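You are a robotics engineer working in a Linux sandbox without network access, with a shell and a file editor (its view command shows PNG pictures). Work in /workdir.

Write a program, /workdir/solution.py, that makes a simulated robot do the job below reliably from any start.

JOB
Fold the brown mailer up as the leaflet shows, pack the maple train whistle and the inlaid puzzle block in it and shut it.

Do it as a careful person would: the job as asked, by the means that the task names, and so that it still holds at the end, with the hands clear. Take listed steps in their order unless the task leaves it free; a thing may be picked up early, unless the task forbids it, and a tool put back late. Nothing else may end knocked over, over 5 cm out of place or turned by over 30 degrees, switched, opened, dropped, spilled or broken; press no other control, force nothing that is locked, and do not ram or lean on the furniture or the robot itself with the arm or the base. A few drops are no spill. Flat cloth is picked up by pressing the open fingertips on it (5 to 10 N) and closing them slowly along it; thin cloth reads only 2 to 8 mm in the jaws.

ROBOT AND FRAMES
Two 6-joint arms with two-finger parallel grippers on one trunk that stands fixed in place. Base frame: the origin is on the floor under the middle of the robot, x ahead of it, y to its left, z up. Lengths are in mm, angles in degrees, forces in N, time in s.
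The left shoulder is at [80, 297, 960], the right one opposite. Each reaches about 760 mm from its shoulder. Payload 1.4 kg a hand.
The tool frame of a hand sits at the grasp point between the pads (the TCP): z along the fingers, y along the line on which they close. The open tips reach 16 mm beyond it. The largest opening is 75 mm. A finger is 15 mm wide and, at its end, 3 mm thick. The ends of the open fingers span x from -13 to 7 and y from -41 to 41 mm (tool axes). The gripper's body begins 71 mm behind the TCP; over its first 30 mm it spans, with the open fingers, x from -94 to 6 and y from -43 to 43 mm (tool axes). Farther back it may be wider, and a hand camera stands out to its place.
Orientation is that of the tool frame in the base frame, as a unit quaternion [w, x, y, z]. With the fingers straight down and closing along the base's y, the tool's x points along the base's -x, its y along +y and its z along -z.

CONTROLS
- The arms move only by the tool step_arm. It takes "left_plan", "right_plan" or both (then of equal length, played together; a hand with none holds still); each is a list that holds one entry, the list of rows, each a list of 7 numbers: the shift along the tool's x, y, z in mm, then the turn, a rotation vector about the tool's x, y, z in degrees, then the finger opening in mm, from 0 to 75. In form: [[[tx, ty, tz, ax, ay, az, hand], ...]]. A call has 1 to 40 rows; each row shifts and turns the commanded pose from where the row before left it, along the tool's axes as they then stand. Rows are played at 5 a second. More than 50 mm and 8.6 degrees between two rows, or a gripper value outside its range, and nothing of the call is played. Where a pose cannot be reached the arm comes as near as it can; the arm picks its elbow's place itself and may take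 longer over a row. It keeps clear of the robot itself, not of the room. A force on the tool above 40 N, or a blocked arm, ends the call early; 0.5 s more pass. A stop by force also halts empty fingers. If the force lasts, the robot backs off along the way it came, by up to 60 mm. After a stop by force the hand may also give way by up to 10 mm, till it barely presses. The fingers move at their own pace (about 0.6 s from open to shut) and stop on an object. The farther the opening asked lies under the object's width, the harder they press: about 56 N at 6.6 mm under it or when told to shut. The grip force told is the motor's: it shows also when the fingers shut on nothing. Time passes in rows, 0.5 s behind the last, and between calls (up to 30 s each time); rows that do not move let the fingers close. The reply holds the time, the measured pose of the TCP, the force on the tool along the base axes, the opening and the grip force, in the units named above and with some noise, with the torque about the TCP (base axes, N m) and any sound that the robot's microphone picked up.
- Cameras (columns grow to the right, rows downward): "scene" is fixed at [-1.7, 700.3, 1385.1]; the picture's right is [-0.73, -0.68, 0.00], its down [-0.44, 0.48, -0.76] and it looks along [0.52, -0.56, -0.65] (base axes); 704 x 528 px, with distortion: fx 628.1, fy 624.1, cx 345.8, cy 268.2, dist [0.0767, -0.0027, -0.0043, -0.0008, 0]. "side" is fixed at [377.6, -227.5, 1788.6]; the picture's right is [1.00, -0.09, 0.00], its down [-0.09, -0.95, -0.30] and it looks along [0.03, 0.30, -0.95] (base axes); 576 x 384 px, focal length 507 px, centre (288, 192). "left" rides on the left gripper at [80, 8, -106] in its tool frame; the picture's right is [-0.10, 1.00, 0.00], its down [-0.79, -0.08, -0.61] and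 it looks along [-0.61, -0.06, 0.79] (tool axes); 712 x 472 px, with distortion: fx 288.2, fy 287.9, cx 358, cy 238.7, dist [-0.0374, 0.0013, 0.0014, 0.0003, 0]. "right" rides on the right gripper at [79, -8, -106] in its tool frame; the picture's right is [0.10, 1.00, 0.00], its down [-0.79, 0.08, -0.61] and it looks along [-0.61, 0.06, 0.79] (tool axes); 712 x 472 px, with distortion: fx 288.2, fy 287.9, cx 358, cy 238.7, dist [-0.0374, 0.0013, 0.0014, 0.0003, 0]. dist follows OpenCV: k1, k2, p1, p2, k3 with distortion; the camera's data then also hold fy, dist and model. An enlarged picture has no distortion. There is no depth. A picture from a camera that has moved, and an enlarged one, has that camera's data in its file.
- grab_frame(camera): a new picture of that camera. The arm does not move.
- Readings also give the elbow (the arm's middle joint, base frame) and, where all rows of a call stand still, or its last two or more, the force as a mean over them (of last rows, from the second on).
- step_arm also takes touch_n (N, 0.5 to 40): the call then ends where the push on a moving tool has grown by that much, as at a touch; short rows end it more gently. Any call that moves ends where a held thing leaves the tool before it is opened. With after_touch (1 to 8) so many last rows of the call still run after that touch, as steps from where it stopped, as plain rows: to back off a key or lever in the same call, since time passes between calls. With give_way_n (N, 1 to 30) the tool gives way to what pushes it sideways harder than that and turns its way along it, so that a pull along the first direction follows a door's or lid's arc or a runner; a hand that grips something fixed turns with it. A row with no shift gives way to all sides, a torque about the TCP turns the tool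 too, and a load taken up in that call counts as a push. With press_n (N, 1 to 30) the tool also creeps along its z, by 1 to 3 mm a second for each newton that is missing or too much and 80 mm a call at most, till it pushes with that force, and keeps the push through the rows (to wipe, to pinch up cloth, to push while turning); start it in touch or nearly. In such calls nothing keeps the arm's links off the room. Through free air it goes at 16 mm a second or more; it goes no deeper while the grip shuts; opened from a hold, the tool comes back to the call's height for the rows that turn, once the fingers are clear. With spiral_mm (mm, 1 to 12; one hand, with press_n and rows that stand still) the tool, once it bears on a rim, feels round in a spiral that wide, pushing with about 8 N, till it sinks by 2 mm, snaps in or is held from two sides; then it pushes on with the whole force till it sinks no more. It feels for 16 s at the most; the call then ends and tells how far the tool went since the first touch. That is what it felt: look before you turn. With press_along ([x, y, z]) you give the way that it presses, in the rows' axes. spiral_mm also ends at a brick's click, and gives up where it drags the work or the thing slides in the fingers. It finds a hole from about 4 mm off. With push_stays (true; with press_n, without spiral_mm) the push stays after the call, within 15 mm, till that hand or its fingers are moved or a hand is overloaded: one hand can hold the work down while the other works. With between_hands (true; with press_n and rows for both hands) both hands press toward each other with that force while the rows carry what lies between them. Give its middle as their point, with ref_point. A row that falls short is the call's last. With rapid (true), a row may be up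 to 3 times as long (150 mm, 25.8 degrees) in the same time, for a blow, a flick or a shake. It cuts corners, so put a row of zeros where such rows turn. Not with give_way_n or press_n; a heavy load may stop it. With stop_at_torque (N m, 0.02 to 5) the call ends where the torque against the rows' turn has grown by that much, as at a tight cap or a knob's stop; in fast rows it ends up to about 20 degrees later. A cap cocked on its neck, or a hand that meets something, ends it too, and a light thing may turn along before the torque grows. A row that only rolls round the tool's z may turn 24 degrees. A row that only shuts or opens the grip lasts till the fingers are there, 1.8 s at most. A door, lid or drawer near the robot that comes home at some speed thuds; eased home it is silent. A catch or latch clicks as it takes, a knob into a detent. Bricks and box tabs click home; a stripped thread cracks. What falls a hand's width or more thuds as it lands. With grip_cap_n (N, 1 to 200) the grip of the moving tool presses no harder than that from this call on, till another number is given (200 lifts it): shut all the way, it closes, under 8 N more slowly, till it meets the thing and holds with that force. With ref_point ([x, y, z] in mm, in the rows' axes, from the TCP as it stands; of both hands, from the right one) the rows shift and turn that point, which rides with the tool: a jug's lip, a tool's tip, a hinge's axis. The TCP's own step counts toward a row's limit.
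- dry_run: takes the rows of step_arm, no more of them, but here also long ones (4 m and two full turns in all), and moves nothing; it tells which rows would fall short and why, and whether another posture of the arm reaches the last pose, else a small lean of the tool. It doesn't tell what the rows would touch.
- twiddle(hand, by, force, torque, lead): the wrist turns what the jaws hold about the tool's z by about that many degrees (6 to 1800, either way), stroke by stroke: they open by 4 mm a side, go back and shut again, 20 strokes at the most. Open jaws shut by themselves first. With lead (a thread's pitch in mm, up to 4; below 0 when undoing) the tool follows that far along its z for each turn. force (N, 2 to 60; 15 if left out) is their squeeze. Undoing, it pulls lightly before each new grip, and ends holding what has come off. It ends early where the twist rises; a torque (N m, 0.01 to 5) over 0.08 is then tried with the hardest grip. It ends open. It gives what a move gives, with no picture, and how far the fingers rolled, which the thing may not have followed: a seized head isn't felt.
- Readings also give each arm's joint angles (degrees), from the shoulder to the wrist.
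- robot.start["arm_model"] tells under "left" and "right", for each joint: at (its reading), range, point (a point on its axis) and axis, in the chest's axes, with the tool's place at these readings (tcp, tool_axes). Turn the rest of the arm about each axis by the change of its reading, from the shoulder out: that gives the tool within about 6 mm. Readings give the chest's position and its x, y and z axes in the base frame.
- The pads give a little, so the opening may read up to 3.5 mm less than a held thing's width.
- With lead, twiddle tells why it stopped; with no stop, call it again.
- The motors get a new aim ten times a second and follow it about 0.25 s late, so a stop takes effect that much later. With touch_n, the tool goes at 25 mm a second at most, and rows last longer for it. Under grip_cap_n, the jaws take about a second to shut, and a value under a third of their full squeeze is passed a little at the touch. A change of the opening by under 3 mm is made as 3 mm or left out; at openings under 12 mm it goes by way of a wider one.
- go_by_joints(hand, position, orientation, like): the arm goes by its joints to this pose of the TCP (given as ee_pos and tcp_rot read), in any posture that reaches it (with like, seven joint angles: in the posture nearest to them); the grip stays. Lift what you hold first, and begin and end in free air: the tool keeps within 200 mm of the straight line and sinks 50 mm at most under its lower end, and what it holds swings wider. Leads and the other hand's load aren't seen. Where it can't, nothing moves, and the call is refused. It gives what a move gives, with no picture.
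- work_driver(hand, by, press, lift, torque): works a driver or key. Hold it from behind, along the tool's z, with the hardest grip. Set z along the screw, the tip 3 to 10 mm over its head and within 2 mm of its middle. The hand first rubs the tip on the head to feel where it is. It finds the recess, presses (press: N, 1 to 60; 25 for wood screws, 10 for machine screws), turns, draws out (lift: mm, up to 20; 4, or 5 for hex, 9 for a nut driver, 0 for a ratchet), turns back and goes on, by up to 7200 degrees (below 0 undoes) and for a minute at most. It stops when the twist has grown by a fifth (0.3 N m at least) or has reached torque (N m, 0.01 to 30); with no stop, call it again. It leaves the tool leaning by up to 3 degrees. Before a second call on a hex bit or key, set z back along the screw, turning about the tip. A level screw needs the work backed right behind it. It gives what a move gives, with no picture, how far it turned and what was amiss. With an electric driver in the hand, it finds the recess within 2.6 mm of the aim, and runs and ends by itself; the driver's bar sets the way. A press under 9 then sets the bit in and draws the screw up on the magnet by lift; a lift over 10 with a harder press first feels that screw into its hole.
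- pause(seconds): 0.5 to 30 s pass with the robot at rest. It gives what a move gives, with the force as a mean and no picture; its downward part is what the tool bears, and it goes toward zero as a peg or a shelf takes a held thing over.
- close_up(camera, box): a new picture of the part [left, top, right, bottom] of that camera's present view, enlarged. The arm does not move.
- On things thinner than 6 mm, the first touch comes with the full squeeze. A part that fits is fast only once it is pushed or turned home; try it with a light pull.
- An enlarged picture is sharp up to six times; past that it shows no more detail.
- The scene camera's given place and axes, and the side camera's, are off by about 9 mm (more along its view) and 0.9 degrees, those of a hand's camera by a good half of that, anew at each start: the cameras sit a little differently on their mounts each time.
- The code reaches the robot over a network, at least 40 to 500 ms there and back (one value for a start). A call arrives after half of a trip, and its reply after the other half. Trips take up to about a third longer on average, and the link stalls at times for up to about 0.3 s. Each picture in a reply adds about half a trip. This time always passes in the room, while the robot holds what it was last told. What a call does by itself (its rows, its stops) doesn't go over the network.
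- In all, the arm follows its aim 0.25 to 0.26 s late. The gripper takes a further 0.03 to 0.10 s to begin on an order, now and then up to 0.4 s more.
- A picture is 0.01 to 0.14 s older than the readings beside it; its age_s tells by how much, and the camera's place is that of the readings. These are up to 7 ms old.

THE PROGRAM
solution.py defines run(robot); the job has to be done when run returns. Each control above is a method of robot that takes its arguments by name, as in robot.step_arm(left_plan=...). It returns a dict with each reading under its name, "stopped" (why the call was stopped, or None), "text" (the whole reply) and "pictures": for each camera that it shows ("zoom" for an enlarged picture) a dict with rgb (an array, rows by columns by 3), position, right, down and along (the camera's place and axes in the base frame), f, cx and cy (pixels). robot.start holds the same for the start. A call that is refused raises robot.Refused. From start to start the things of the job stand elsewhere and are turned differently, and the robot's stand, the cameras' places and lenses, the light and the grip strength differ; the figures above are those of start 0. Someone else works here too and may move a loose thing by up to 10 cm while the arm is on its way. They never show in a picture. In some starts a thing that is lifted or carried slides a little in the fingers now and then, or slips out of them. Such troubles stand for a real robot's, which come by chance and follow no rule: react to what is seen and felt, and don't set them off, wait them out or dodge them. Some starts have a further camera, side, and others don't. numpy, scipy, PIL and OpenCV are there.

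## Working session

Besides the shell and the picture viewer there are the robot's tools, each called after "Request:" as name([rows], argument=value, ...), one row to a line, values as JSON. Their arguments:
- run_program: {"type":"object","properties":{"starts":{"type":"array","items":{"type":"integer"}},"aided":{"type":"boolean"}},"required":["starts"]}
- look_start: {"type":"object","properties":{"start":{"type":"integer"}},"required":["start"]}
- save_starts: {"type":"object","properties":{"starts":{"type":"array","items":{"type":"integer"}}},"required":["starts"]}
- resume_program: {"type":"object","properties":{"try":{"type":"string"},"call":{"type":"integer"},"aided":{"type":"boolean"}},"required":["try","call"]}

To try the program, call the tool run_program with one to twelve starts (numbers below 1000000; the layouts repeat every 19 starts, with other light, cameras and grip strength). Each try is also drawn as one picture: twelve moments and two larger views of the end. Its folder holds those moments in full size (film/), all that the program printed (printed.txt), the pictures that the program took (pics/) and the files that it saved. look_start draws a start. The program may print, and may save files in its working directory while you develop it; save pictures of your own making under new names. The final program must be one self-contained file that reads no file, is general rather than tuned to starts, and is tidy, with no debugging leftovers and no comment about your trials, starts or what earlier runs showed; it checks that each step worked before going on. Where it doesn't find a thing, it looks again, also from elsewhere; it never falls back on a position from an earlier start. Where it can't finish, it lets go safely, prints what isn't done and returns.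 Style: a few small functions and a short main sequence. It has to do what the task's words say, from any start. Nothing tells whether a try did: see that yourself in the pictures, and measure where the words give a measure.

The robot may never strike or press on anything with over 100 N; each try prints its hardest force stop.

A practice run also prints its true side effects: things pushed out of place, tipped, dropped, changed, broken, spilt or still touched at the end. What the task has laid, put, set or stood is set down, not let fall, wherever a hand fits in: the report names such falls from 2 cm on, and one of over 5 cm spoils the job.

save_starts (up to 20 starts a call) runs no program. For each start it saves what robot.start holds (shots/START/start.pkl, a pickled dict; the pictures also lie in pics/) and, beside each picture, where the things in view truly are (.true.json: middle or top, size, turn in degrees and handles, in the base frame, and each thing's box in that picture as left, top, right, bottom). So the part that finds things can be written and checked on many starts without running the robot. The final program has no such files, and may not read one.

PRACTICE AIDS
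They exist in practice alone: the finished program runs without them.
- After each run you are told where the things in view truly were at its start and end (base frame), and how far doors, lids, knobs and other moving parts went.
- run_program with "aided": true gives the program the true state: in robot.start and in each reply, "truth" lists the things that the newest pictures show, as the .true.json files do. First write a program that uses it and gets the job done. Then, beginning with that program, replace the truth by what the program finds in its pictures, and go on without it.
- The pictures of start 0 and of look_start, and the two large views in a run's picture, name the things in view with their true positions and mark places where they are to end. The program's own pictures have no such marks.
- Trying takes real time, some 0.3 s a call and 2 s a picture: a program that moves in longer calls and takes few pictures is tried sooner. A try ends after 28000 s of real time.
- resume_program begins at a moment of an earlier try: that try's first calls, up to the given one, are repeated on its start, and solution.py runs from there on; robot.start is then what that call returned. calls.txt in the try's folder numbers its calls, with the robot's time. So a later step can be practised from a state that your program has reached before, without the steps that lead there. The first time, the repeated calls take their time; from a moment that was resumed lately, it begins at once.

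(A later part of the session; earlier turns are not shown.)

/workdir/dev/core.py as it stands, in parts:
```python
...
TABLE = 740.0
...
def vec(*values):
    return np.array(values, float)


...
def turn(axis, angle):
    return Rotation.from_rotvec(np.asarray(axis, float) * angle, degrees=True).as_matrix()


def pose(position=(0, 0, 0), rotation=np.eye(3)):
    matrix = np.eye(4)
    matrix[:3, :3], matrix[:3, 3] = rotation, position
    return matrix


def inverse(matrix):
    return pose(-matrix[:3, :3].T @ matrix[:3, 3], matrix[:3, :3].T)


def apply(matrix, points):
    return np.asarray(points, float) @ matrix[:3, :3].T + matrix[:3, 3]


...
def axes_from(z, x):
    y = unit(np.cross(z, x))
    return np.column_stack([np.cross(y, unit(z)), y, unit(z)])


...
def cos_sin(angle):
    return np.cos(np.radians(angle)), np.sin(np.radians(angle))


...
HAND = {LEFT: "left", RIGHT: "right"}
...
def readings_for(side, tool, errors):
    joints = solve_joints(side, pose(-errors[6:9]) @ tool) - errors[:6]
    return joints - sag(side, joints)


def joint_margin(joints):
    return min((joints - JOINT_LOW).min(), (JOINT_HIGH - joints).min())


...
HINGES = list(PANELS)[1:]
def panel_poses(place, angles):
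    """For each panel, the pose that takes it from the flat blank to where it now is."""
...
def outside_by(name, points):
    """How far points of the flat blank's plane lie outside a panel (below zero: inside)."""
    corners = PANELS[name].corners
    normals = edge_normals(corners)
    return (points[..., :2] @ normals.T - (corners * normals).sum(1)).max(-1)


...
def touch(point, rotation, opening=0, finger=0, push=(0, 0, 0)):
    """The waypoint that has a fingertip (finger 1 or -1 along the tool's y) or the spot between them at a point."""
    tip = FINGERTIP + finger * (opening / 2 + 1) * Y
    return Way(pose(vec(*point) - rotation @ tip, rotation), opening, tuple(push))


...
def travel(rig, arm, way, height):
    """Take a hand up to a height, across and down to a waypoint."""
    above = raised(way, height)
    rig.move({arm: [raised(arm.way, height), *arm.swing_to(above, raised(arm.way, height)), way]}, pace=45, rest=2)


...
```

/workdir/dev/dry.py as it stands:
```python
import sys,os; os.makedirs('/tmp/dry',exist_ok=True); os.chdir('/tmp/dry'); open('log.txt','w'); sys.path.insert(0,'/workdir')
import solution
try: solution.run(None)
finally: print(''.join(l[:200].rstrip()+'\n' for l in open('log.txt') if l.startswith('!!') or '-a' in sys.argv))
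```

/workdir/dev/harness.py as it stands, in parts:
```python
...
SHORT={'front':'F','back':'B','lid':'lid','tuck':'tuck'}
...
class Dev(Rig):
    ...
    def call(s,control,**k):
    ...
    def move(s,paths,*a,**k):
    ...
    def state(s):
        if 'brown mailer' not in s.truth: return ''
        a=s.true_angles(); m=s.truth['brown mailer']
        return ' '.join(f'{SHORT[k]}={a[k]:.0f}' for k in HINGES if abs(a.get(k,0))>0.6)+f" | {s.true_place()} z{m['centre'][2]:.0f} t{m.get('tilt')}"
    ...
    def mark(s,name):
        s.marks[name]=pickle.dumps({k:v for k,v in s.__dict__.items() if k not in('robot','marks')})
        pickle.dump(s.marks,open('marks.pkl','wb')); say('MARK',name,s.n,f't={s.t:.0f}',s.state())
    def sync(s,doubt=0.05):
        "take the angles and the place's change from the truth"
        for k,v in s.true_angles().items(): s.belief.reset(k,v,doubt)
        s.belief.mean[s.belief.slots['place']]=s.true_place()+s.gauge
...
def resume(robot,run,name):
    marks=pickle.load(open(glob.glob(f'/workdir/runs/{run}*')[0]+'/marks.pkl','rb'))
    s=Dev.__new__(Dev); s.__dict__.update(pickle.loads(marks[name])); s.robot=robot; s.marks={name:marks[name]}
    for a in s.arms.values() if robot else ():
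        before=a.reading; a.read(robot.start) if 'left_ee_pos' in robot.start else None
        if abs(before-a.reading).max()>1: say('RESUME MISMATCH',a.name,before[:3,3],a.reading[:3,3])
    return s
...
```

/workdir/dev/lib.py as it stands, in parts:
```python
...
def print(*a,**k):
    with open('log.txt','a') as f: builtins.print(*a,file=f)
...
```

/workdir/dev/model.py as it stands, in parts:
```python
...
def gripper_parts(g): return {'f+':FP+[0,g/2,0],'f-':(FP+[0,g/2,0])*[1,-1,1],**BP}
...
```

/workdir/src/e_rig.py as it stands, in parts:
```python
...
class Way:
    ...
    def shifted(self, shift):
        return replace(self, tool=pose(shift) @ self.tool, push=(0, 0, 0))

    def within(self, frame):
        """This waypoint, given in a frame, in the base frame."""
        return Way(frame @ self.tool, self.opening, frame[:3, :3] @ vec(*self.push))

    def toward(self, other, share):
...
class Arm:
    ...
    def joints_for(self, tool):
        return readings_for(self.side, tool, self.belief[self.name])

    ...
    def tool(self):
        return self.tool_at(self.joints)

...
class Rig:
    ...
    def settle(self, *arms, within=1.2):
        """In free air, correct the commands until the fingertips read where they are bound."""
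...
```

View /workdir/my/m.png

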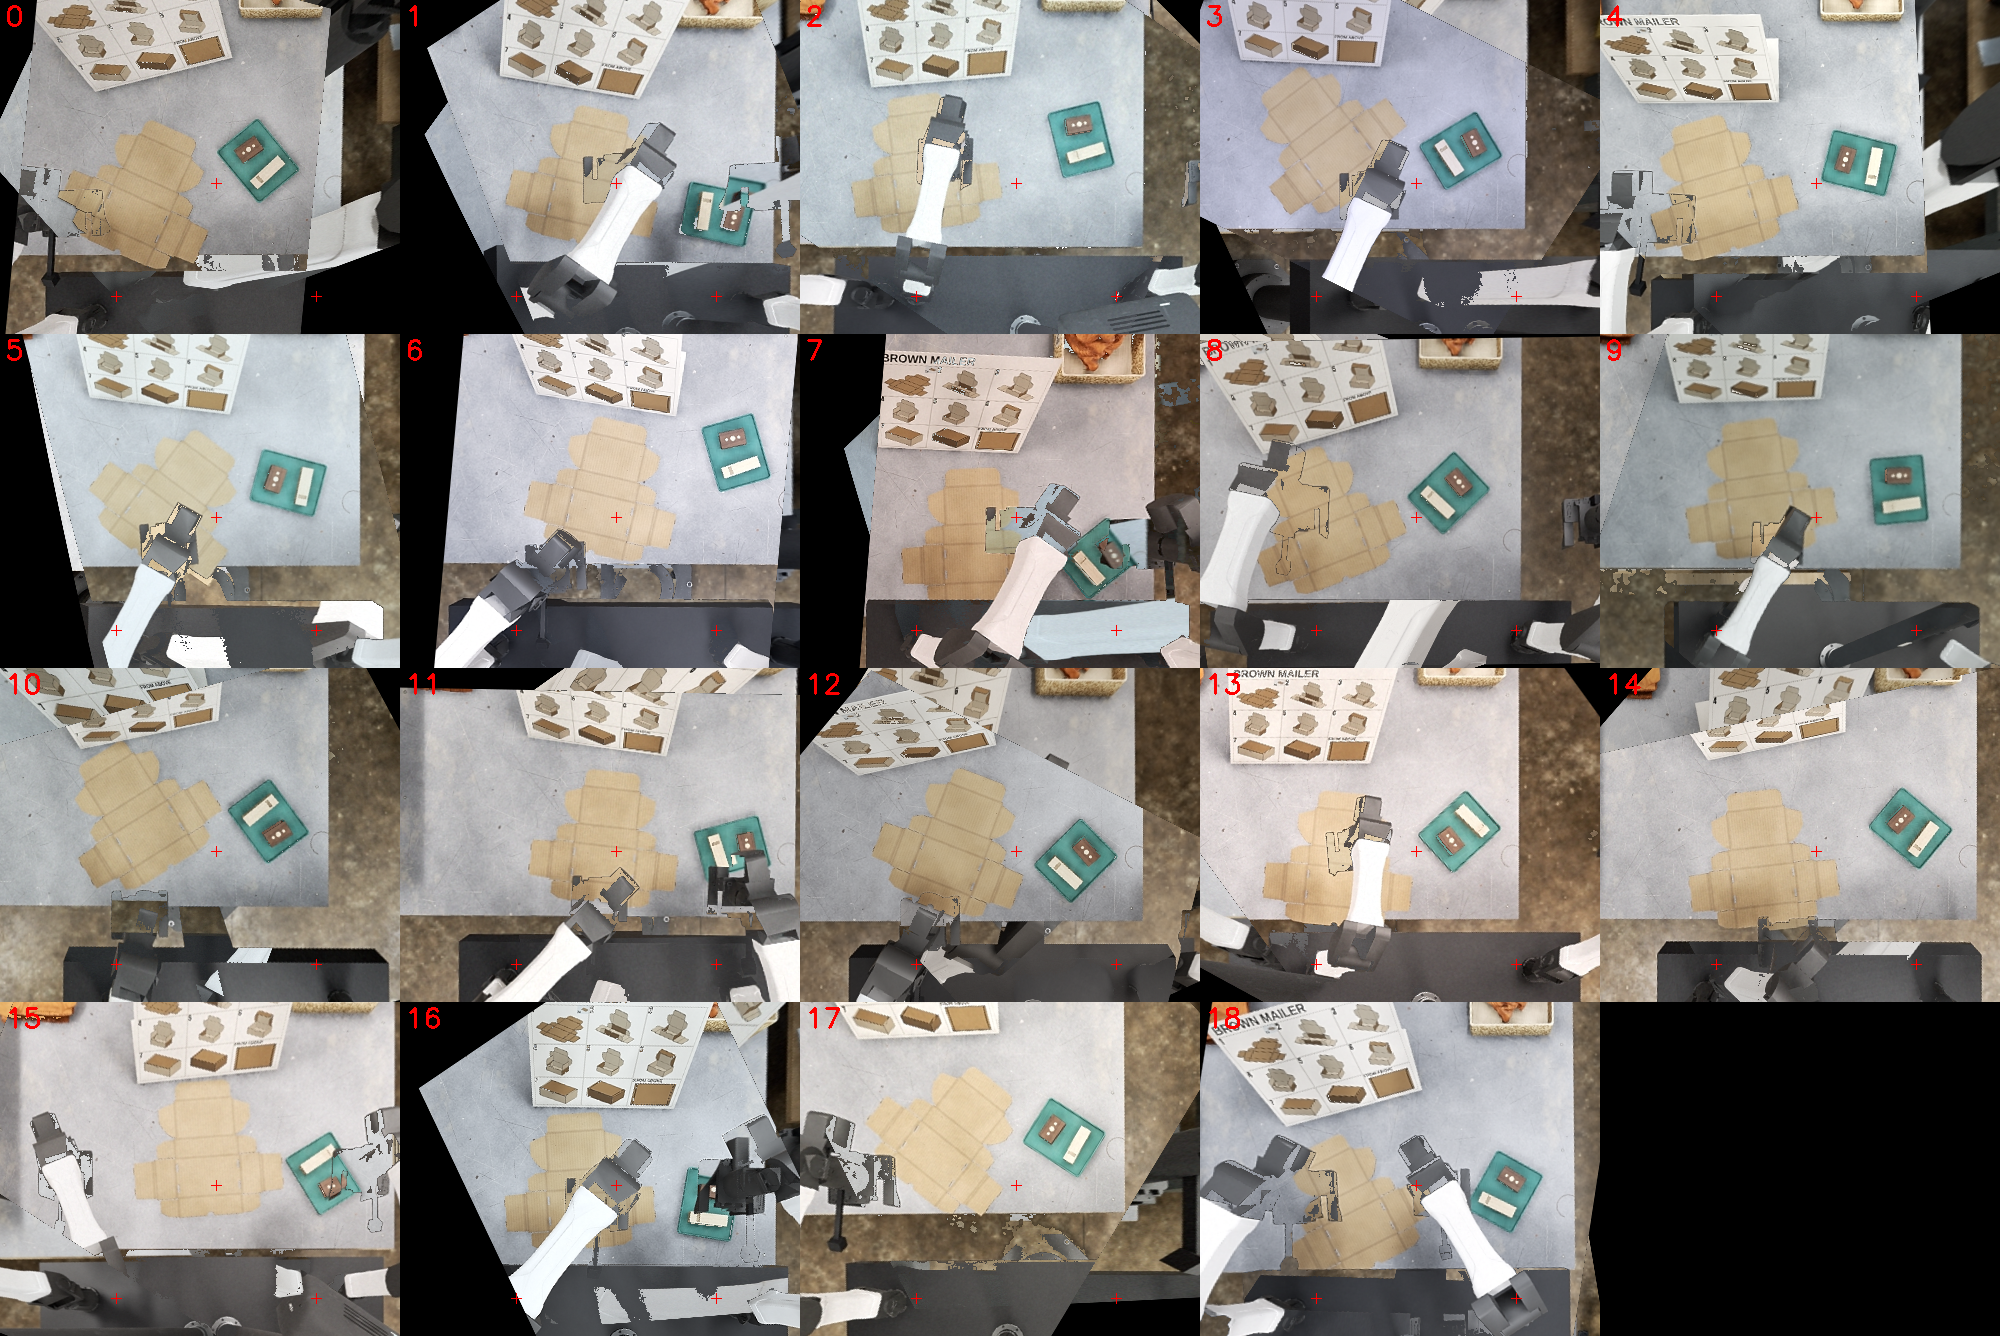

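```bash
cd /workdir/dev
cat > plan.py <<'E'
"""offline feasibility helpers"""
import sys; sys.path.insert(0,'/workdir/dev')
from harness import *
LAY=[(315,253,-24),(330,99,-13),(371,273,8),(468,237,37),(332,276,16),(389,175,-37),(397,57,-13),(264,111,3),(329,240,22),(409,166,8),(467,205,32),(356,51,-6),(367,205,-21),(299,222,-5),(303,160,7),(418,30,4),(325,108,4),(472,242,-39),(276,164,26)]
def PL(x,y,h): return pose((x,y,TABLE),turn(Z,h))
FLAT={k:0. for k in HINGES}
E0=np.zeros(15)
def margin(side,tool): return joint_margin(readings_for(side,tool,E0))
_c={}
def cloud(g):
    g=round(g)
    if g not in _c:
        P=model.gripper_parts(g); _c[g]=(np.vstack([P['f+'][::3],P['f-'][::3]]),np.vstack([P[k][::2] for k in model.BODY]))
    return _c[g]
def dist(name,M,pts):
    L=apply(inverse(M),pts); d2=outside_by(name,L); dz=abs(L[:,2]-1.5)-1.5
    return np.where((d2<0)&(dz<0),np.maximum(d2,dz),np.hypot(np.maximum(d2,0),np.maximum(dz,0))).min()
def gaps(tool,g,ang,touching=()):
    "tool in box frame"
    f,b=(apply(tool,c) for c in cloud(g)); al=np.vstack([f,b]); out={'table':al[:,2].min()}
    for k,M in panel_poses(np.eye(4),ang).items(): out[k]=dist(k,M,b if k in touching else al)
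    return out
def worst(d): k=min(d,key=d.get); return round(d[k]),SHORT.get(k,k)
def platform(tool):
    body=apply(tool,[(8,0,16),(100,0,-120),(-44,0,-190)]+[(x,y,-80) for x in(-94,6) for y in(-64,64)])
    return np.maximum(body[:,0]-160,body[:,2]-872).min()
def grasp(sx,side,r,d,phi,flip):
    c,s=cos_sin(phi)
    return pose((sx*(59+r),side*(95+d),1.5),axes_from(-vec(sx*c,side*s,0),flip*vec(sx*s,-side*c,0)))
E
cat > t8.py <<'E'
from plan import *
AS=np.arange(0,151,10); ES=np.arange(-60,81,10)
def table(wall,side,phi,flip,base=FLAT,r=42,d=36):
    ear=f'{HAND[side]} {wall} ear'; G=grasp(1 if wall=='back' else -1,side,r,d,phi,flip); T={}; C=np.zeros((len(AS),len(ES)))
    for i,a in enumerate(AS):
        for j,e in enumerate(ES):
            ang={**base,wall:a,ear:e}; T[i,j]=panel_poses(np.eye(4),ang)[ear]@G
            C[i,j]=worst(gaps(T[i,j],3,ang,(ear,)))[0]
    return T,C
if __name__=='__main__':
  for phi,flip in ((35,1),(45,1),(60,1),(80,1),(90,-1)):
    T,C=table('back',1,phi,flip); print(phi,flip); print(np.vstack([ES,C]).astype(int)[:,::1])
E
python3 t8.py
```

```text
35 1
[[ -60  -50  -40  -30  -20  -10    0   10   20   30   40   50   60   70   80]
 [-184 -165 -144 -119  -96  -70  -42  -28  -14   -5    0    4    9   14   18]
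 [-153 -140 -125 -106  -83  -58  -33  -10    4   14   17   19   19   19   19]
 [-132 -122 -108  -90  -70  -48  -23    3   16   19   19   19   19   19   19]
 [-110 -101  -89  -74  -56  -35  -13   11   19   19   19   19   19   19   19]
 [ -87  -80  -70  -56  -40  -22   -2   19   19   19   19   19   19   19   19]
 [ -62  -57  -48  -36  -23   -7    9   19   19   19   19   19   19   19   19]
 [ -36  -31  -24  -16   -5    6   18   19   19   19   19   19   19   19   19]
 [ -13   -9   -5    1    8   16   20   19   19   19   19   19   19   19   19]
 [  11   13   15   18   19   19   20   19   19   19   19   19   19   19   19]
 [  19   19   19   19   19   19   20   19   19   19   19   19   19   19   19]
 [  19   19   19   19   19   19   20   19   19   15   12   12    8    7    6]
 [  19   19   19   19   19   19   20   14    5   -1   -5   -9  -13  -15  -16]
 [  19   19   19   19   19   19   18    5   -5  -16  -24  -31  -36  -40  -41]
 [  19   19   19   19   19   19    9   -7  -23  -36  -48  -57  -62  -65  -66]
 [  19   19   19   19   19   17   -2  -22  -40  -56  -70  -80  -87  -91  -90]
 [  19   19   19   19   18   11  -13  -35  -56  -74  -89 -101 -110 -114 -115]]
45 1
[[ -60  -50  -40  -30  -20  -10    0   10   20   30   40   50   60   70   80]
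 [-199 -180 -157 -128  -97  -70  -42  -27  -11    5   11   14   16   18   18]
 [-174 -154 -130 -111  -88  -62  -36  -10    6   14   17   18   18   18   18]
 [-143 -131 -117  -98  -77  -54  -30   -5   17   18   18   18   18   18   18]
 [-122 -113 -100  -84  -66  -45  -23    1   18   18   18   18   18   18   18]
 [-100  -93  -82  -69  -53  -35  -15    6   18   18   18   18   18   18   18]
 [ -78  -72  -63  -52  -38  -23   -6   11   18   18   18   18   18   18   18]
 [ -53  -49  -42  -33  -23  -11    2   14   18   18   18   18   18   18   18]
 [ -29  -25  -21  -15   -8   -1    7   16   18   18   18   18   18   18   18]
 [  -6   -4   -2    1    4    8   12   16   18   18   18   18   18   18   18]
 [  17   17   17   17   17   17   16   14   14   14   14   14   14   14   14]
 [  18   18   18   18   18   16   12    6    1   -1   -2   -4   -6   -7   -8]
 [  18   18   18   18   18   16    7   -1   -8  -15  -21  -25  -29  -31  -32]
 [  18   18   18   18   18   14    2  -11  -23  -33  -42  -49  -53  -55  -56]
 [  18   18   18   18   18   11   -6  -23  -38  -52  -63  -72  -78  -80  -80]
 [  18   18   18   18   18    6  -15  -35  -53  -69  -82  -93 -100 -104 -105]
 [  18   18   18   18   18    1  -23  -45  -66  -84 -100 -113 -122 -127 -128]]
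60 1
[[ -60  -50  -40  -30  -20  -10    0   10   20   30   40   50   60   70   80]
 [-214 -195 -169 -138 -104  -69  -42  -24   -7    7   10   13   15   17   17]
 [-197 -176 -151 -120  -92  -67  -42  -16    8   14   17   17   17   17   17]
 [-174 -153 -128 -108  -86  -63  -40  -16    9   17   17   17   17   17   17]
 [-145 -127 -114  -98  -78  -59  -38  -15    7   17   17   17   17   17   17]
 [-119 -111 -100  -85  -70  -53  -34  -14    6   17   17   17   17   17   17]
 [ -98  -91  -82  -72  -59  -45  -29  -13    4   17   17   17   17   17   17]
 [ -75  -71  -65  -57  -47  -36  -23  -11    0   11   17   17   17   17   17]
 [ -52  -49  -45  -40  -33  -25  -17   -9   -1    3   10   17   17   17   17]
 [ -30  -28  -26  -23  -20  -16  -13   -9   -5   -1    0    3    6    8   10]
 [  -8   -8   -8   -8   -8   -8   -8   -8   -8   -8   -8   -8   -8   -8   -8]
 [   9    6    3   -1   -5   -9  -13  -16  -20  -23  -26  -28  -30  -31  -32]
 [  17   17   13    6   -1   -9  -17  -25  -33  -40  -45  -49  -52  -54  -54]
 [  17   17   17   14    3  -11  -23  -36  -47  -57  -65  -71  -75  -77  -77]
 [  17   17   17   17    4  -13  -29  -45  -59  -72  -82  -91  -98 -101 -101]
 [  17   17   17   17    6  -14  -34  -53  -70  -85 -100 -111 -119 -124 -132]
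 [  17   17   17   17    7  -15  -38  -59  -78  -98 -114 -127 -145 -159 -167]]
80 1
[[ -60  -50  -40  -30  -20  -10    0   10   20   30   40   50   60   70   80]
 [-218 -198 -173 -142 -107  -69  -42  -23   -3    8   11   14   16   18   18]
 [-211 -191 -165 -134 -100  -71  -47  -26   -4   15   18   18   18   18   18]
 [-199 -180 -155 -125  -94  -73  -52  -31  -10    8   18   18   18   18   18]
 [-182 -163 -139 -112  -93  -74  -55  -36  -16    0   18   18   18   18   18]
 [-159 -142 -121 -104  -89  -72  -56  -39  -22   -5    9   18   18   18   18]
 [-132 -118 -105  -95  -82  -69  -55  -41  -27  -12   -1   10   18   18   18]
 [-101  -97  -91  -83  -73  -63  -53  -42  -31  -20   -9   -1    4   10   14]
 [ -81  -78  -74  -68  -63  -56  -49  -42  -34  -26  -19  -12   -8   -4   -1]
 [ -58  -57  -56  -53  -50  -47  -44  -40  -36  -32  -29  -26  -23  -21  -20]
 [ -39  -39  -39  -39  -39  -39  -39  -39  -39  -39  -39  -39  -39  -39  -39]
 [ -23  -26  -29  -32  -36  -40  -44  -47  -50  -53  -56  -57  -58  -59  -58]
 [  -8  -12  -19  -26  -34  -42  -49  -56  -63  -68  -74  -78  -81  -82  -83]
 [   7    0   -9  -20  -31  -42  -53  -63  -73  -83  -91  -97 -101 -109 -115]
 [  18   13    2  -12  -27  -41  -55  -69  -82  -95 -105 -118 -132 -142 -149]
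 [  18   18   12   -5  -22  -39  -56  -72  -89 -104 -121 -142 -159 -171 -178]
 [  18   18   18    3  -16  -36  -55  -74  -93 -112 -140 -163 -182 -195 -202]]
90 -1
[[ -60  -50  -40  -30  -20  -10    0   10   20   30   40   50   60   70   80]
 [-214 -195 -170 -140 -106  -68  -42  -22   -2    8   11   14   17   18   18]
 [-196 -177 -152 -123  -89  -55  -35  -16    4   14   17   18   18   18   18]
 [-174 -156 -132 -109  -87  -63  -38  -12   10   19   19   18   18   18   18]
 [-156 -144 -129 -111  -91  -69  -46  -22    1   19   19   18   18   18   18]
 [-149 -139 -126 -111  -93  -74  -53  -32  -11    8   19   18   18   18   18]
 [-139 -131 -120 -107  -92  -75  -58  -41  -23   -6    7   18   18   18   18]
 [-124 -118 -110  -99  -88  -75  -62  -48  -34  -21   -9    2   11   18   18]
 [-106 -102  -96  -89  -81  -72  -63  -54  -44  -36  -27  -20  -14   -9   -5]
 [ -85  -82  -79  -76  -72  -67  -63  -58  -53  -49  -45  -41  -38  -35  -33]
 [ -60  -60  -60  -60  -60  -60  -60  -60  -60  -60  -60  -60  -60  -60  -60]
 [ -38  -41  -45  -49  -53  -58  -63  -67  -72  -76  -79  -82  -85  -86  -87]
 [ -14  -20  -27  -36  -44  -54  -63  -72  -81  -89  -96 -102 -106 -109 -110]
 [  11    2   -9  -21  -34  -48  -62  -75  -88  -99 -110 -118 -124 -129 -131]
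 [  18   18    9   -6  -23  -41  -58  -75  -92 -107 -120 -131 -139 -144 -147]
 [  18   18   19    9  -11  -32  -53  -74  -93 -111 -126 -139 -149 -156 -159]
 [  18   18   19   19    1  -22  -46  -69  -91 -111 -129 -144 -156 -164 -168]]
```

```bash
cd /workdir/dev; cat > t9.py <<'E'
from t8 import *
def scan(wall,opts,places,base=FLAT):
    TT={(side,phi,flip):table(wall,side,phi,flip,base) for side in(1,-1) for phi,flip in opts}
    for n,pl in places:
        P=PL(*pl); line=f'{n:2d} {str(pl):16s}'
        for arm,side in ((1,1),(1,-1),(-1,-1)):
          for phi,flip in opts:
            T,C=TT[side,phi,flip]; s=''
            for i,a in enumerate(AS):
                m=max([min(margin(arm,P@T[i,j]),platform(P@T[i,j])) for j in range(len(ES)) if C[i,j]>=10],default=-99)
                s+=' ' if m==-99 else '.' if m<3 else str(int(min(9,m//3)))
            line+=' '+s
          line+='|'
        print(line)
if __name__=='__main__':
    scan('back',((35,1),(45,1),(70,1)),list(enumerate(LAY)))
E
python3 t9.py
```

```text
 0 (315, 253, -24)  ....136999999999 ....247999224899 ...24691    ...4| ....157999999996 ....268989999997 ..14752.    .169| ...2346787655443 ..23467648766555 44567872    8888|
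 1 (330, 99, -13)   .....26799999999 ....137899999999 ....1...    .179| .....13799944699 .....15899....59 ....257.    ....| ........99999999 .........9999999 ........    9999|
 2 (371, 273, 8)    .....26899999999 .....47899999999 ...352..    ..38| .....24899999999 .....35899..1499 ....246.    ....| .........1359999 .........1359999 ........    ..99|
 3 (468, 237, 37)   .....36799999999 .....33279999999 ........    2999| .......567...... ......1678...... .....467    ....| ................ ................ ........    ....|
 4 (332, 276, 16)   ....247999999999 ....458999999999 ..1352..    .379| .....36899988999 ....157999..1699 ...35893    ...2| ..........379999 ..........388999 ........    ..99|
 5 (389, 175, -37)  ......4599977899 .....15699....69 ....246.    ....| .....14899999999 .....34899999999 ...12...    ..27| ..13467899544322 .134678999655444 45789999    7777|
 6 (397, 57, -13)   ......2599999999 ......4699999999 ........    ..49| .......2789....9 ......2389...... .....12.    ....| .......399999999 .........9999999 ........    9999|
 7 (264, 111, 3)    ...237899999996. ..13489999999992 ........    6999| ....1479664.3792 ....258653...156 ...36782    ....| .......499999992 .........9999996 ........    9999|
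 8 (329, 240, 22)   ....368999999997 ...1578999999999 ....2...    3899| ....146899934899 ....357999...379 ...35797    ....| .........2789999 .........2779999 ........    ..29|
 9 (409, 166, 8)    .....14899999999 .....45999999999 ........    .399| ......34899...79 ......4589.....5 ....2351    ....| ........26899999 ........16699999 ........    ..99|
10 (467, 205, 32)   .....35799999999 .....33279999999 ........    1999| .......467...... ......1578...... .....357    ....| ..............39 ................ ........    ....|
11 (356, 51, -6)    .....25799999999 ....126899999999 ........    .599| ......16789....9 ......2689...... .....463    ....| ......2699999999 ........19999999 ........    7999|
12 (367, 205, -21)  ......5799999999 .....26899226999 ...1463.    ...2| .....24899999999 .....35999669999 ....24..    ...5| ......2388999888 .....22348999999 ..123344    9999|
13 (299, 222, -5)   ....158999999999 ....269999999999 ..24752.    .169| ....237999999999 ....247999225899 ...24791    ..15| ........78999999 .........9999999 ........    9999|
14 (303, 160, 7)    ....358999999996 ...1569999999999 ....1...    3899| .....46899924899 ....257999...269 ..135898    ....| .......489999999 .........9999999 ........    3999|
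15 (418, 30, 4)     ......3789999999 .....33389999999 ........    .899| ........45...... .......156...... ......34    ....| ......2369999999 ......2279999999 ........    .399|
16 (325, 108, 4)    ....247999999998 ...1368999999999 ........    3999| .....158999..389 .....26999....16 ....4687    ....| ......2699999999 ........19999999 ........    3999|
17 (472, 242, -39)  .......3689....5 .......567...... .....251    ....| ......2799999999 .....23889999999 ........    .199| ...1234444433322 .123344555444444 55566666    5666|
18 (276, 164, 26)   ..2477999999973. ..23362.29999961 ........    9999| ...1358999814799 ...2479999...357 ..357999    ....| .......169999999 ......1169999999 ........    ..99|
```

```bash
cd /workdir/dev; cat > t10.py <<'E'
from t9 import *
scan('back',((85,-1),(100,-1),(115,-1)),list(enumerate(LAY)))
print()
scan('front',((30,1),(45,1),(45,-1)),list(enumerate([(x,y,h) for x in (340,400,440) for y in (120,230) for h in (-15,0,15)])),{**FLAT,'back':79})
E
python3 t10.py
```

```text
 0 (315, 253, -24)  8999999     .... 999999        .. 9999           .| 9999952     .... 999974        .. 9998           .| 9999953     9999 999996        99 9999           6|
 1 (330, 99, -13)   9999999     .... 999996        .. 9999           .| .699999     .... 999999        .. 9999           .| 9999999     .287 999999        .. 9999           .|
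 2 (371, 273, 8)    8999999     .... 999997        .. 9999           .| 3999999     .... 999999        .. 9999           .| ..69999     ..32 599999        .. 9999           .|
 3 (468, 237, 37)   9999998     .... 999998        .. 9999           .| ....999     .... ..3999        .. .799           .| ......2     .... .....4        .. ....           .|
 4 (332, 276, 16)   9999999     .... 999993        .. 9997           .| 7999999     .... 999999        .. 9999           .| ...9999     .... .99999        .. 9999           .|
 5 (389, 175, -37)  .699999     .... 999999        .. 9999           .| 6999999     .... 999999        .. 9999           .| 9999999     9999 999998        99 9999           8|
 6 (397, 57, -13)   .999999     .... 999999        .. 9999           .| ...9999     .... ..9999        .. 6999           .| 9999999     ..11 999999        .. 9999           .|
 7 (264, 111, 3)    999996.     .... 99972.        .. 975.           .| 5999975     .... 999997        .. 9999           .| 9999998     .... 999997        .. 9999           .|
 8 (329, 240, 22)   9999984     .... 99996.        .. 9993           .| 6999999     .... 999999        .. 9999           .| ...9999     .... .89999        .. 9999           .|
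 9 (409, 166, 8)    8999999     .... 999997        .. 9999           .| ..89999     .... .99999        .. 9999           .| ..99999     .... 999999        .. 9999           .|
10 (467, 205, 32)   9999999     .... 999998        .. 9999           .| ....999     .... ..1999        .. .699           .| ......9     .... ....19        .. ...5           .|
11 (356, 51, -6)    9999999     .... 999997        .. 9999           .| ..19999     .... .69999        .. 9999           .| 9999999     .... 999999        .. 9999           .|
12 (367, 205, -21)  4999999     .... 999999        .. 9999           .| 6999999     .... 999999        .. 9999           .| 9999999     8999 999999        69 9999           .|
13 (299, 222, -5)   9999998     .... 999994        .. 9998           .| 9999999     .... 999999        .. 9999           .| 9999999     1899 999999        .2 9999           .|
14 (303, 160, 7)    9999993     .... 99995.        .. 9982           .| 5999999     .... 999999        .. 9999           .| 9999999     .... 999999        .. 9999           .|
15 (418, 30, 4)     9999999     .... 999999        .. 9999           .| ....199     .... ...599        .. ..89           .| .999999     .... 999999        .. 9999           .|
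16 (325, 108, 4)    9999994     .... 999962        .. 9994           .| .599999     .... 899999        .. 9999           .| 9999999     .... 999999        .. 9999           .|
17 (472, 242, -39)  ...6999     .... ..9999        .. 1999           .| 5999999     .... 999999        .. 9999           .| 9999999     9999 999999        99 9999           9|
18 (276, 164, 26)   9981...     .... 973...        .. 63..           .| 7999999     .... 999998        .. 9999           .| .599999     .... 999999        .. 9999           .|

 0 (340, 120, -15)   ...299999999.   ...39999999997.   ......35899999 |  ....897421.25   ...3997......12   ............65 |  ....899785...   ...3999899.....   ....1279999969 |
 1 (340, 120, 0)     ....89999999.   ...39999999999.   ......14799999 |  ....895321245   ...3996.....134   ..........2563 |  ....89999962.   ...3999999.....   ...13699999999 |
 2 (340, 120, 15)    ....89999999.   ...3899999...4.   ......25679969 |  ...2992436763   ...3996..123541   .241.....25531 |  ...299999984.   ...39999994....   ..346999999999 |
 3 (340, 230, -15)   ...2999999993   ...39998899998.   .......3799999 |  ....899986543   ...3999754...1.   ..........2469 |  ....89633....   ...3999344.....   ....1279999969 |
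 4 (340, 230, 0)     ....89999999.   ...39999999999.   ........479999 |  ....899997676   ...399933443562   .........25898 |  ....899998...   ...3999999.....   ...15799999999 |
 5 (340, 230, 15)    ....79999999.   ...3899999...4.   .........46869 |  ...2999999986   ...3999..778986   .1......268996 |  ...299999732.   ...3999999.....   .2369999999999 |
 6 (400, 120, -15)   579999999996.   79999999999975.   ......79999999 |  ...6999865753   ...4994..42475.   .........48883 |  ...6999997...   ...4999999.....   ..369999999999 |
 7 (400, 120, 0)     ..5999999999.   ..499999999996.   ....1358999999 |  ..59999899863   ..49972..689852   .......259984. |  ..5999999974.   ..49999999.....   35799999999999 |
 8 (400, 120, 15)    ...699999999.   ...49999999555.   ....1367999999 |  799998.99863.   799995...66531.   431.....2553.. |  799999999953.   79999999996112.   .2679999999999 |
 9 (400, 230, -15)   8999999999972   89999986599996.   .......9999997 |  ...699999997.   ...49999897785.   .......2479999 |  ...6998552...   ...4999566.....   ..389999999999 |
10 (400, 230, 0)     ..5999999997.   ..499999999997.   ......46999999 |  ..59999999964   ..499972299986.   .......5799996 |  ..599999962..   ..49999999.....   56899999999999 |
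11 (400, 230, 15)    ...699999999.   ...49999999997.   .....145899999 |  8999999999964   8999996..999864   1......3699963 |  89999999841..   8999999999.....   .699999999999. |
12 (440, 120, -15)   899999999985.   99999999999965.   ......99999997 |  4799999999741   1599971..99853.   .......589996. |  4799999998...   1599999999.....   79999999999999 |
13 (440, 120, 0)     259999999997.   36999999999985.   ...24479999999 |  9999979999651   799995...99864.   .......899961. |  999999999865.   7999999999.....   27999999999999 |
14 (440, 120, 15)    258999999997.   15999999999444.   ...13569999999 |  999995.9974..   999971...6641..   21.....1464... |  999999999752.   99999999997222.   .3599999999994 |
15 (440, 230, -15)   9999999999861   99999964499984.   .......9999995 |  479999999996.   15999998899984.   ......49999997 |  4799999673...   1599999778.....   89999999999999 |
16 (440, 230, 0)     789999999996.   79999999999986.   ......79999999 |  9999999999953   7999994..99964.   .......9999983 |  99999999643..   7999999997.....   4999999999999. |
17 (440, 230, 15)    .37999999998.   .4799999999986.   ....1368999999 |  9999999999853   9999972..999752   .......689984. |  9999999951...   99999999961....   .78999999999.. |
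```

```bash
cd /workdir/dev; cat > t11.py <<'E'
from t9 import *
def show(wall,phi,flip,places,base=FLAT,rng=range(16),**k):
    T,C=table(wall,1,phi,flip,base,**k); print(wall,phi,flip,'   '.join(f'{str(p):15s}' for p in places))
    for i in rng:
        line=f'{AS[i]:3d} '
        for pl in places:
            P=PL(*pl); s=''
            for j in range(len(ES)):
                m=min(margin(1,P@T[i,j]),platform(P@T[i,j])); s+=(' ' if C[i,j]<8 else '.' if m<3 else str(int(min(9,m//3))))
            line+=s+' | '
        print(line)
if __name__=='__main__':
    ps=[LAY[i] for i in (0,1,2,3,5,6,7,9,15,18)]
    show('back',40,1,ps,rng=range(3,16),r=40,d=34)
    show('back',90,-1,ps,rng=range(8),r=34,d=47)
    show('back',100,-1,ps,rng=range(8),r=34,d=47)
    ps=[(x,y,h) for x in (380,420) for y in (130,230) for h in (-10,5)]
    show('front',40,1,ps,{**FLAT,'back':79},r=40,d=34)
    show('front',80,-1,ps,{**FLAT,'back':79},rng=range(8),r=34,d=47)
    show('front',80,1,ps,{**FLAT,'back':79},rng=range(8),r=34,d=47)
E
python3 t11.py
```

```text
back 40 1 (315, 253, -24)   (330, 99, -13)    (371, 273, 8)     (468, 237, 37)    (389, 175, -37)   (397, 57, -13)    (264, 111, 3)     (409, 166, 8)     (418, 30, 4)      (276, 164, 26) 
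 30         ....... |         ....... |         ....... |         ....... |         ....... |         ....... |         3...... |         ....... |         ....... |         2...... | 
 40        ....2... |        ..1..... |        ........ |        1....... |        ........ |        ........ |        43...... |        ........ |        ........ |        73...... | 
 50        ...34... |        .22..... |        ..31.... |        3....... |        ........ |        ........ |        84...... |        .3...... |        2....... |        84...... | 
 60       ...3762.. |       .373..... |       ..462.... |       72....... |       .....4... |       ..3...... |       895...... |       .44...... |       23....... |       84....... | 
 70       ..26984.. |       3784..... |       .4873.... |       72....... |       ....562.. |       .451..... |       9961..... |       495...... |       73....... |       5........ | 
 80    ....2599951. |    ..38994..... |    ...48984.... |    27972....... |    ......4973.. |    ...4961..... |    7999962..... |    ..49951..... |    .2872....... |    9992........ | 
 90 ......15899972. | ....489995..... | ....1489995.... | ..489972....... | ........28984.. | .....49961..... | 4689999962..... | ...1599961..... | ...39972....... | 899997......... | 
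100 .....2479       | ..3699999       | ...369999       | 15999972.       | ........6       | ....59996       | 899999974       | ..3799996       | ..599972.       | 999995...       | 
110 1112357         | 4689999         | 3468999         | 8999997         | .......         | ..37999         | 9999998         | 3699999         | 3799997         | 999983.         | 
120 6656679         | 9999999         | 8999999         | 9999997         | ......3         | 4799999         | 9999975         | 9999999         | 9999997         | 99873..         | 
130 999999          | 999999          | 999999          | 999999          | 321234          | 999999          | 999875          | 999999          | 999999          | 8753..          | 
140 999999          | 999999          | 999999          | 999998          | 987777          | 999999          | 876543          | 999999          | 999999          | 532...          | 
150 99999           | 99999           | 99999           | 99997           | 99999           | 99999           | .....           | 99999           | 99999           | .....           | 
back 90 -1 (315, 253, -24)   (330, 99, -13)    (371, 273, 8)     (468, 237, 37)    (389, 175, -37)   (397, 57, -13)    (264, 111, 3)     (409, 166, 8)     (418, 30, 4)      (276, 164, 26) 
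  0          ...479 |          269999 |          .15899 |          899999 |          ...... |          ..1455 |          999999 |          599999 |          899999 |          137999 | 
 10          ..3899 |          699999 |          .69999 |          999999 |          ....59 |          289999 |          999999 |          899999 |          899999 |          ...369 | 
 20         ...6999 |         2899999 |         .399999 |         5999999 |         ....599 |         .899999 |         6899999 |         5899999 |         5999999 |         ......2 | 
 30          .29999 |          799999 |          699999 |          999999 |          ..3999 |          799999 |          798665 |          799999 |          999999 |          ...... | 
 40          .39999 |          699999 |          789999 |          999999 |          ..7999 |          699999 |          67431. |          699999 |          999999 |          ...... | 
 50           39999 |           79977 |           79997 |           98789 |           .8999 |           99999 |           41... |           99998 |           99999 |           ..... | 
 60             797 |             643 |             864 |             456 |             799 |             999 |             ... |             765 |             799 |             ... | 
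 70                 |                 |                 |                 |                 |                 |                 |                 |                 |                 | 
back 100 -1 (315, 253, -24)   (330, 99, -13)    (371, 273, 8)     (468, 237, 37)    (389, 175, -37)   (397, 57, -13)    (264, 111, 3)     (409, 166, 8)     (418, 30, 4)      (276, 164, 26) 
  0          ..4899 |          999999 |          489999 |          999999 |          ....49 |          899999 |          899999 |          899999 |          999999 |          ..3699 | 
 10          .17999 |          799999 |          799999 |          999999 |          ...699 |          799999 |          799999 |          799999 |          999999 |          ....25 | 
 20          .39999 |          699999 |          799999 |          999999 |          ..4999 |          799999 |          697667 |          799999 |          999999 |          ...... | 
 30           49999 |           89999 |           89999 |           99999 |           .8999 |           99999 |           64333 |           99999 |           99999 |           ..... | 
 40            8999 |            9987 |            9998 |            8889 |            8999 |            9999 |            1... |            9999 |            9999 |            .... | 
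 50             798 |             754 |             965 |             467 |             799 |             999 |             ... |             766 |             799 |             ... | 
 60                 |                 |                 |                 |                 |                 |                 |                 |                 |                 | 
 70                 |                 |                 |                 |                 |                 |                 |                 |                 |                 | 
front 40 1 (380, 130, -10)   (380, 130, 5)     (380, 230, -10)   (380, 230, 5)     (420, 130, -10)   (420, 130, 5)     (420, 230, -10)   (420, 230, 5)  
  0            .... |            .... |            .... |            .... |            4321 |            .... |            9753 |            .... | 
 10          ...... |          ...... |          ...... |          ...... |          876555 |          ...111 |          799986 |          ..1111 | 
 20         2223333 |         ....... |         2223333 |         ....... |         8999988 |         3233456 |         8999999 |         3445566 | 
 30         7889999 |         ....... |         7889999 |         ....... |         9999999 |         4567899 |         9999999 |         8999999 | 
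 40        99999999 |        12356678 |        99999999 |        12356678 |        99999999 |        56899999 |        99999999 |        99999999 | 
 50        99999999 |        56899999 |        99999999 |        99999999 |        99999999 |        79999999 |        99999999 |        99999999 | 
 60       999999999 |       579999999 |       999999999 |       999999999 |       999999999 |       799999999 |       999999999 |       999999999 | 
 70       999999    |       799999    |       999887    |       999999    |       999998    |       999999    |       998765    |       999999    | 
 80    899999976    |    147999999    |    999987543    |    179999987    |    999999753    |    269999998    |    99997531.    |    999999865    | 
 90 .16999998531    | ...369999986    | 5999998632..    | ...399998653    | ..49999853..    | ...169999964    | 389999631...    | .1699999742.    | 
100 ..4999974       | ...279999       | 48999852.       | ..1699985       | ..3899841       | ...169998       | 2699963..       | ..5999963       | 
110 ..37996         | ...1699         | 2699852         | .169997         | ..26984         | ....599         | 158973.         | ..48996         | 
120 ..26963         | ...1599         | .48852.         | ..48974         | ..1584.         | ....487         | .3773..         | ..26952         | 
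130 ...46           | ....4           | .2652           | ..267           | ...44           | ....4           | .153.           | ..155           | 
140                 |                 |                 |                 |                 |                 |                 |                 | 
150                 |                 |                 |                 |                 |                 |                 |                 | 
front 80 -1 (380, 130, -10)   (380, 130, 5)     (380, 230, -10)   (380, 230, 5)     (420, 130, -10)   (420, 130, 5)     (420, 230, -10)   (420, 230, 5)  
  0          ...... |          ...... |          2..... |          ...... |          ...... |          ...... |          1..... |          ...... | 
 10         ....... |         ....... |         1...... |         ....... |         ....... |         ....... |         ....... |         ....... | 
 20         ....... |         ....... |         ....... |         ....... |         ....... |         ....... |         ....... |         ....... | 
 30         ....... |         ....... |         ....... |         ....... |         ....... |         ....... |         ....... |         ....... | 
 40          ....   |          ....   |          ....   |          ....   |          ....   |          ....   |          ....   |          ....   | 
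 50          ....   |          ....   |          ....   |          ....   |          ....   |          ....   |          ....   |          ....   | 
 60           ....  |           ....  |           ....  |           ....  |           ....  |           ....  |           ....  |           ....  | 
 70             .   |             .   |             .   |             .   |             .   |             .   |             .   |             .   | 
front 80 1 (380, 130, -10)   (380, 130, 5)     (380, 230, -10)   (380, 230, 5)     (420, 130, -10)   (420, 130, 5)     (420, 230, -10)   (420, 230, 5)  
  0          999999 |          ....25 |          489999 |          ....25 |          999999 |          899999 |          279999 |          999999 | 
 10          999999 |          134799 |          269999 |          134799 |          899999 |          999999 |          148999 |          899999 | 
 20          799999 |          799999 |          146899 |          799999 |          579999 |          999999 |          .24789 |          689999 | 
 30           67888 |           99999 |           13568 |           78999 |           45566 |           99999 |           ..245 |           56778 | 
 40           33    |           99    |           ..    |           44    |           ..    |           87    |           ..    |           22    | 
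 50                 |                 |                 |                 |                 |                 |                 |                 | 
 60                 |                 |                 |                 |                 |                 |                 |                 | 
 70                 |                 |                 |                 |                 |                 |                 |                 | 
```

```bash
cd /workdir; cat > dev/exp.py <<'E'
"""experiment helpers"""
from plan import *
def crease(b,name):
    p=PANELS[name]; return panel_poses(b.place,b.angles)[p.parent]@pose(p.hinge*(1,1,0),axes_from(Z,np.cross(p.axis,Z)))
def pry(rig,arm,name,y,width,f=12,cap=6,tilt=-3.5,op0=75,D=10,top=45,end=-1.5,height=80):
    rig.sync(); C=crease(rig.belief,name); y=y*np.sum(PANELS[name].axis)
    def A(lean,z,op,f=0,cmd=None,h=None):
        rot=turn(Y,lean)@aim(h or hd,90); fin=np.sign(rot[0,1])
        w=touch((D,y,z),rot,op,fin,(0,0,-f)).within(C)
        return w if cmd is None else replace(w,opening=cmd)
    hd=max((90,-90),key=lambda h:min(joint_margin(arm.joints_for(A(l,3,75,h=h).tool)) for l in (0,top)))
    fin=np.sign(aim(hd,90)[0,1])
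    def st(t): log(t,*[apply(inverse(C)@arm.tool,FINGERTIP+k*fin*(arm.width/2)*Y) for k in (1,-1)],arm.width,(C[:3,:3].T@arm.force).round(),rig.state())
    travel(rig,arm,A(tilt,15,op0),height); rig.settle(arm)
    rig.move({arm:[A(tilt,3,op0),A(tilt,3,op0,f)]},pace=6,rest=2); st('down')
    w=width+D
    rig.move({arm:[A(tilt,3,w,f,0)]*2+[A(l,3,w,f,0) for l in np.linspace(tilt,end,10)]},rest=1,grip_cap_n=cap); st('shut')
    w=arm.width
    rig.move({arm:[A(a,3,w-a/15,f,0) for a in (4,8,12,top)]},pace=12); st(top)
    rig.move({arm:[A(top,3,75,3),A(top,15,75)]},rest=2,grip_cap_n=200)
    rig.move({arm:[A(20,70,75)]},rest=2); st('up')
def pinch_fold(rig,arm,wall,side,G,path,hold=0,back=(),height=90,f=3):
    rig.sync(); P=rig.belief.place; ang=rig.belief.angles; ear=f'{HAND[side]} {wall} ear'
    def W(a,e,op=0,f=0): return Way(panel_poses(P,{**ang,wall:a,ear:e})[ear]@G,op,(0,0,-f))
    first=W(*path[0],30); now=W(ang[wall],ang[ear]).tool
    anchor=vec(0,0,-7); n=first.tool[:3,1]*np.sign(first.tool[2,1])
    at=first.shifted(apply(now,anchor)-apply(first.tool,anchor)+7*n)
    tip=min(apply(at.tool,FINGERTIP+k*17*Y)[2] for k in(1,-1))-TABLE; log('tip height',tip)
    if tip<2: at=at.shifted(at.tool[:3,2]*(2-tip)/at.tool[2,2])
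    out=at.shifted(-35*now[:3,2]*(1,1,0.5))
    travel(rig,arm,out,height); rig.settle(arm); rig.st('out',arm)
    rig.move({arm:[at]},pace=8,rest=2); rig.st('at',arm)
    rig.move({arm:[at.toward(W(*path[0]),k/4) for k in(1,2,3,4)]},pace=8,rest=3); rig.st('shut',arm)
    for p in path[1:]:
        rig.move({arm:[W(*p,0,f)]},pace=10,rest=1); rig.st(p,arm); log('      want',apply(inverse(P)@W(*p).tool,FINGERTIP))
    if hold: rig.call('pause',seconds=hold); rig.st('held',arm)
    for p in back: rig.move({arm:[W(*p,0,1)]},pace=12,rest=1); rig.st(p,arm)
    w=replace(arm.way,opening=30,push=(0,0,0))
    rig.move({arm:[w]},rest=3); rig.st('open',arm)
    rig.move({arm:[w.shifted(-40*w.tool[:3,2])]},pace=12,rest=1); rig.st('away',arm)
E
cat > solution.py <<'E'
import sys; sys.path.insert(0,'/workdir/dev')
from exp import *
def run(robot):
    rig=resume(robot,'020','cal'); L,R=rig.left,rig.right
    pry(rig,L,'left back ear',83,55.3,top=50)
    rig.mark('pried')
    pinch_fold(rig,L,'back',1,grasp(1,1,27,47,90,-1),[(0,42),(20,50),(40,60),(58,65)],0,[(40,50)])
    rig.mark('stage1')
    pinch_fold(rig,L,'back',1,grasp(1,1,40,34,40,1),[(55,15),(70,15),(90,5),(110,-10),(130,-25),(145,-30)],25,[(120,-10),(100,5),(85,15)])
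    rig.mark('stage2')
E
python3 dev/dry.py -a | grep -v want | head -40
```

```text
MARK pried 33 t=67  | [409. 166.   8.] z741 t0
MARK stage1 42 t=67  | [409. 166.   8.] z741 t0
MARK stage2 56 t=67  | [409. 166.   8.] z741 t0
down [ 9.  83.   2.9] [-65.9  83.   -1.6] 75.0 [-0.  1.  0.]  | [409. 166.   8.] z741 t0
shut [-23.6  83.    2.1] [-23.6  83.    2.1] 0.0 [-0.  1.  0.]  | [409. 166.   8.] z741 t0
!! reach 31 (-13, 3, 'left', [19.0, 94.0, 13.0, 100.0, 133.0, 41.0])
50 [  9.8  81.8 -44.3] [  9.8  81.8 -44.3] 0.0 [-0.  1.  0.]  | [409. 166.   8.] z741 t0
!! reach 32 (-8, 1, 'left', [17.0, 82.0, 29.0, 95.0, 134.0, 38.0])
up [ 9.1 83.  70.3] [-61.4  83.   96. ] 75.0 [-0.  1.  0.]  | [409. 166.   8.] z741 t0
MARK pried 33 t=67  | [409. 166.   8.] z741 t0
tip height -20.986886897848308
[34] out l[ 81.  188.1  14.6] F[1 0 0] w30  | [409. 166.   8.] z741 t0
[35] at l[ 81.  153.1  14.6] F[1 0 0] w30  | [409. 166.   8.] z741 t0
[36] shut l[ 81.  118.4  22.6] F[1 0 0] w0  | [409. 166.   8.] z741 t0
[37] (20, 50) l[ 71.4 115.2  31.7] F[1 0 0] w0  | [409. 166.   8.] z741 t0
[38] (40, 60) l[ 58.3 110.7  36.5] F[1 0 0] w0  | [409. 166.   8.] z741 t0
[39] (58, 65) l[ 46.4 108.3  35.3] F[1 0 0] w0  | [409. 166.   8.] z741 t0
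[40] (40, 50) l[ 60.3 115.2  34.1] F[1 0 0] w0  | [409. 166.   8.] z741 t0
[41] open l[ 60.3 115.2  34.1] F[1 0 0] w30  | [409. 166.   8.] z741 t0
[42] away l[ 40.6 141.   57.6] F[1 0 0] w30  | [409. 166.   8.] z741 t0
MARK stage1 42 t=67  | [409. 166.   8.] z741 t0
tip height -18.242156907154936
!! reach 43 (-11, 9, 'left', [-23.0, 89.0, 24.0, 98.0, 58.0, 96.0])
[43] out l[162.6 162.3  -5. ] F[1 0 0] w30  | [409. 166.   8.] z741 t0
[44] at l[103.1 131.4  11.4] F[1 0 0] w30  | [409. 166.   8.] z741 t0
[45] shut l[ 72.7 114.5  30.2] F[1 0 0] w0  | [409. 166.   8.] z741 t0
[46] (70, 15) l[ 64.8 114.5  32.7] F[1 0 0] w0  | [409. 166.   8.] z741 t0
[47] (90, 5) l[ 57.2 115.1  32.8] F[1 0 0] w0  | [409. 166.   8.] z741 t0
[48] (110, -10) l[ 51.6 114.9  32.1] F[1 0 0] w0  | [409. 166.   8.] z741 t0
[49] (130, -25) l[ 45.4 113.3  31. ] F[1 0 0] w0  | [409. 166.   8.] z741 t0
[50] (145, -30) l[ 39.1 112.5  27.7] F[1 0 0] w0  | [409. 166.   8.] z741 t0
[51] held l[ 39.1 112.5  27.7] F[1 0 0] w0  | [409. 166.   8.] z741 t0
[52] (120, -10) l[ 46.4 114.9  30.4] F[1 0 0] w0  | [409. 166.   8.] z741 t0
[53] (100, 5) l[ 51.8 115.1  32. ] F[1 0 0] w0  | [409. 166.   8.] z741 t0
[54] (85, 15) l[ 56.5 114.5  33.2] F[1 0 0] w0  | [409. 166.   8.] z741 t0
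[55] open l[ 56.5 114.5  33.2] F[1 0 0] w30  | [409. 166.   8.] z741 t0
[56] away l[ 52.5 139.4  64.3] F[1 0 0] w30  | [409. 166.   8.] z741 t0
MARK stage2 56 t=67  | [409. 166.   8.] z741 t0
```

```bash
cd /workdir; sed -i 's/^    w=arm.width$/    w=arm.width if rig.robot else w/' dev/exp.py; python3 dev/dry.py | tail -5
```

```text
MARK stage2 56 t=67  | [409. 166.   8.] z741 t0
!! reach 31 (-8, 3, 'left', [17.0, 86.0, 24.0, 95.0, 134.0, 39.0])
!! reach 32 (-8, 1, 'left', [17.0, 82.0, 29.0, 95.0, 134.0, 38.0])
!! reach 43 (-11, 9, 'left', [-23.0, 89.0, 24.0, 98.0, 58.0, 96.0])
```

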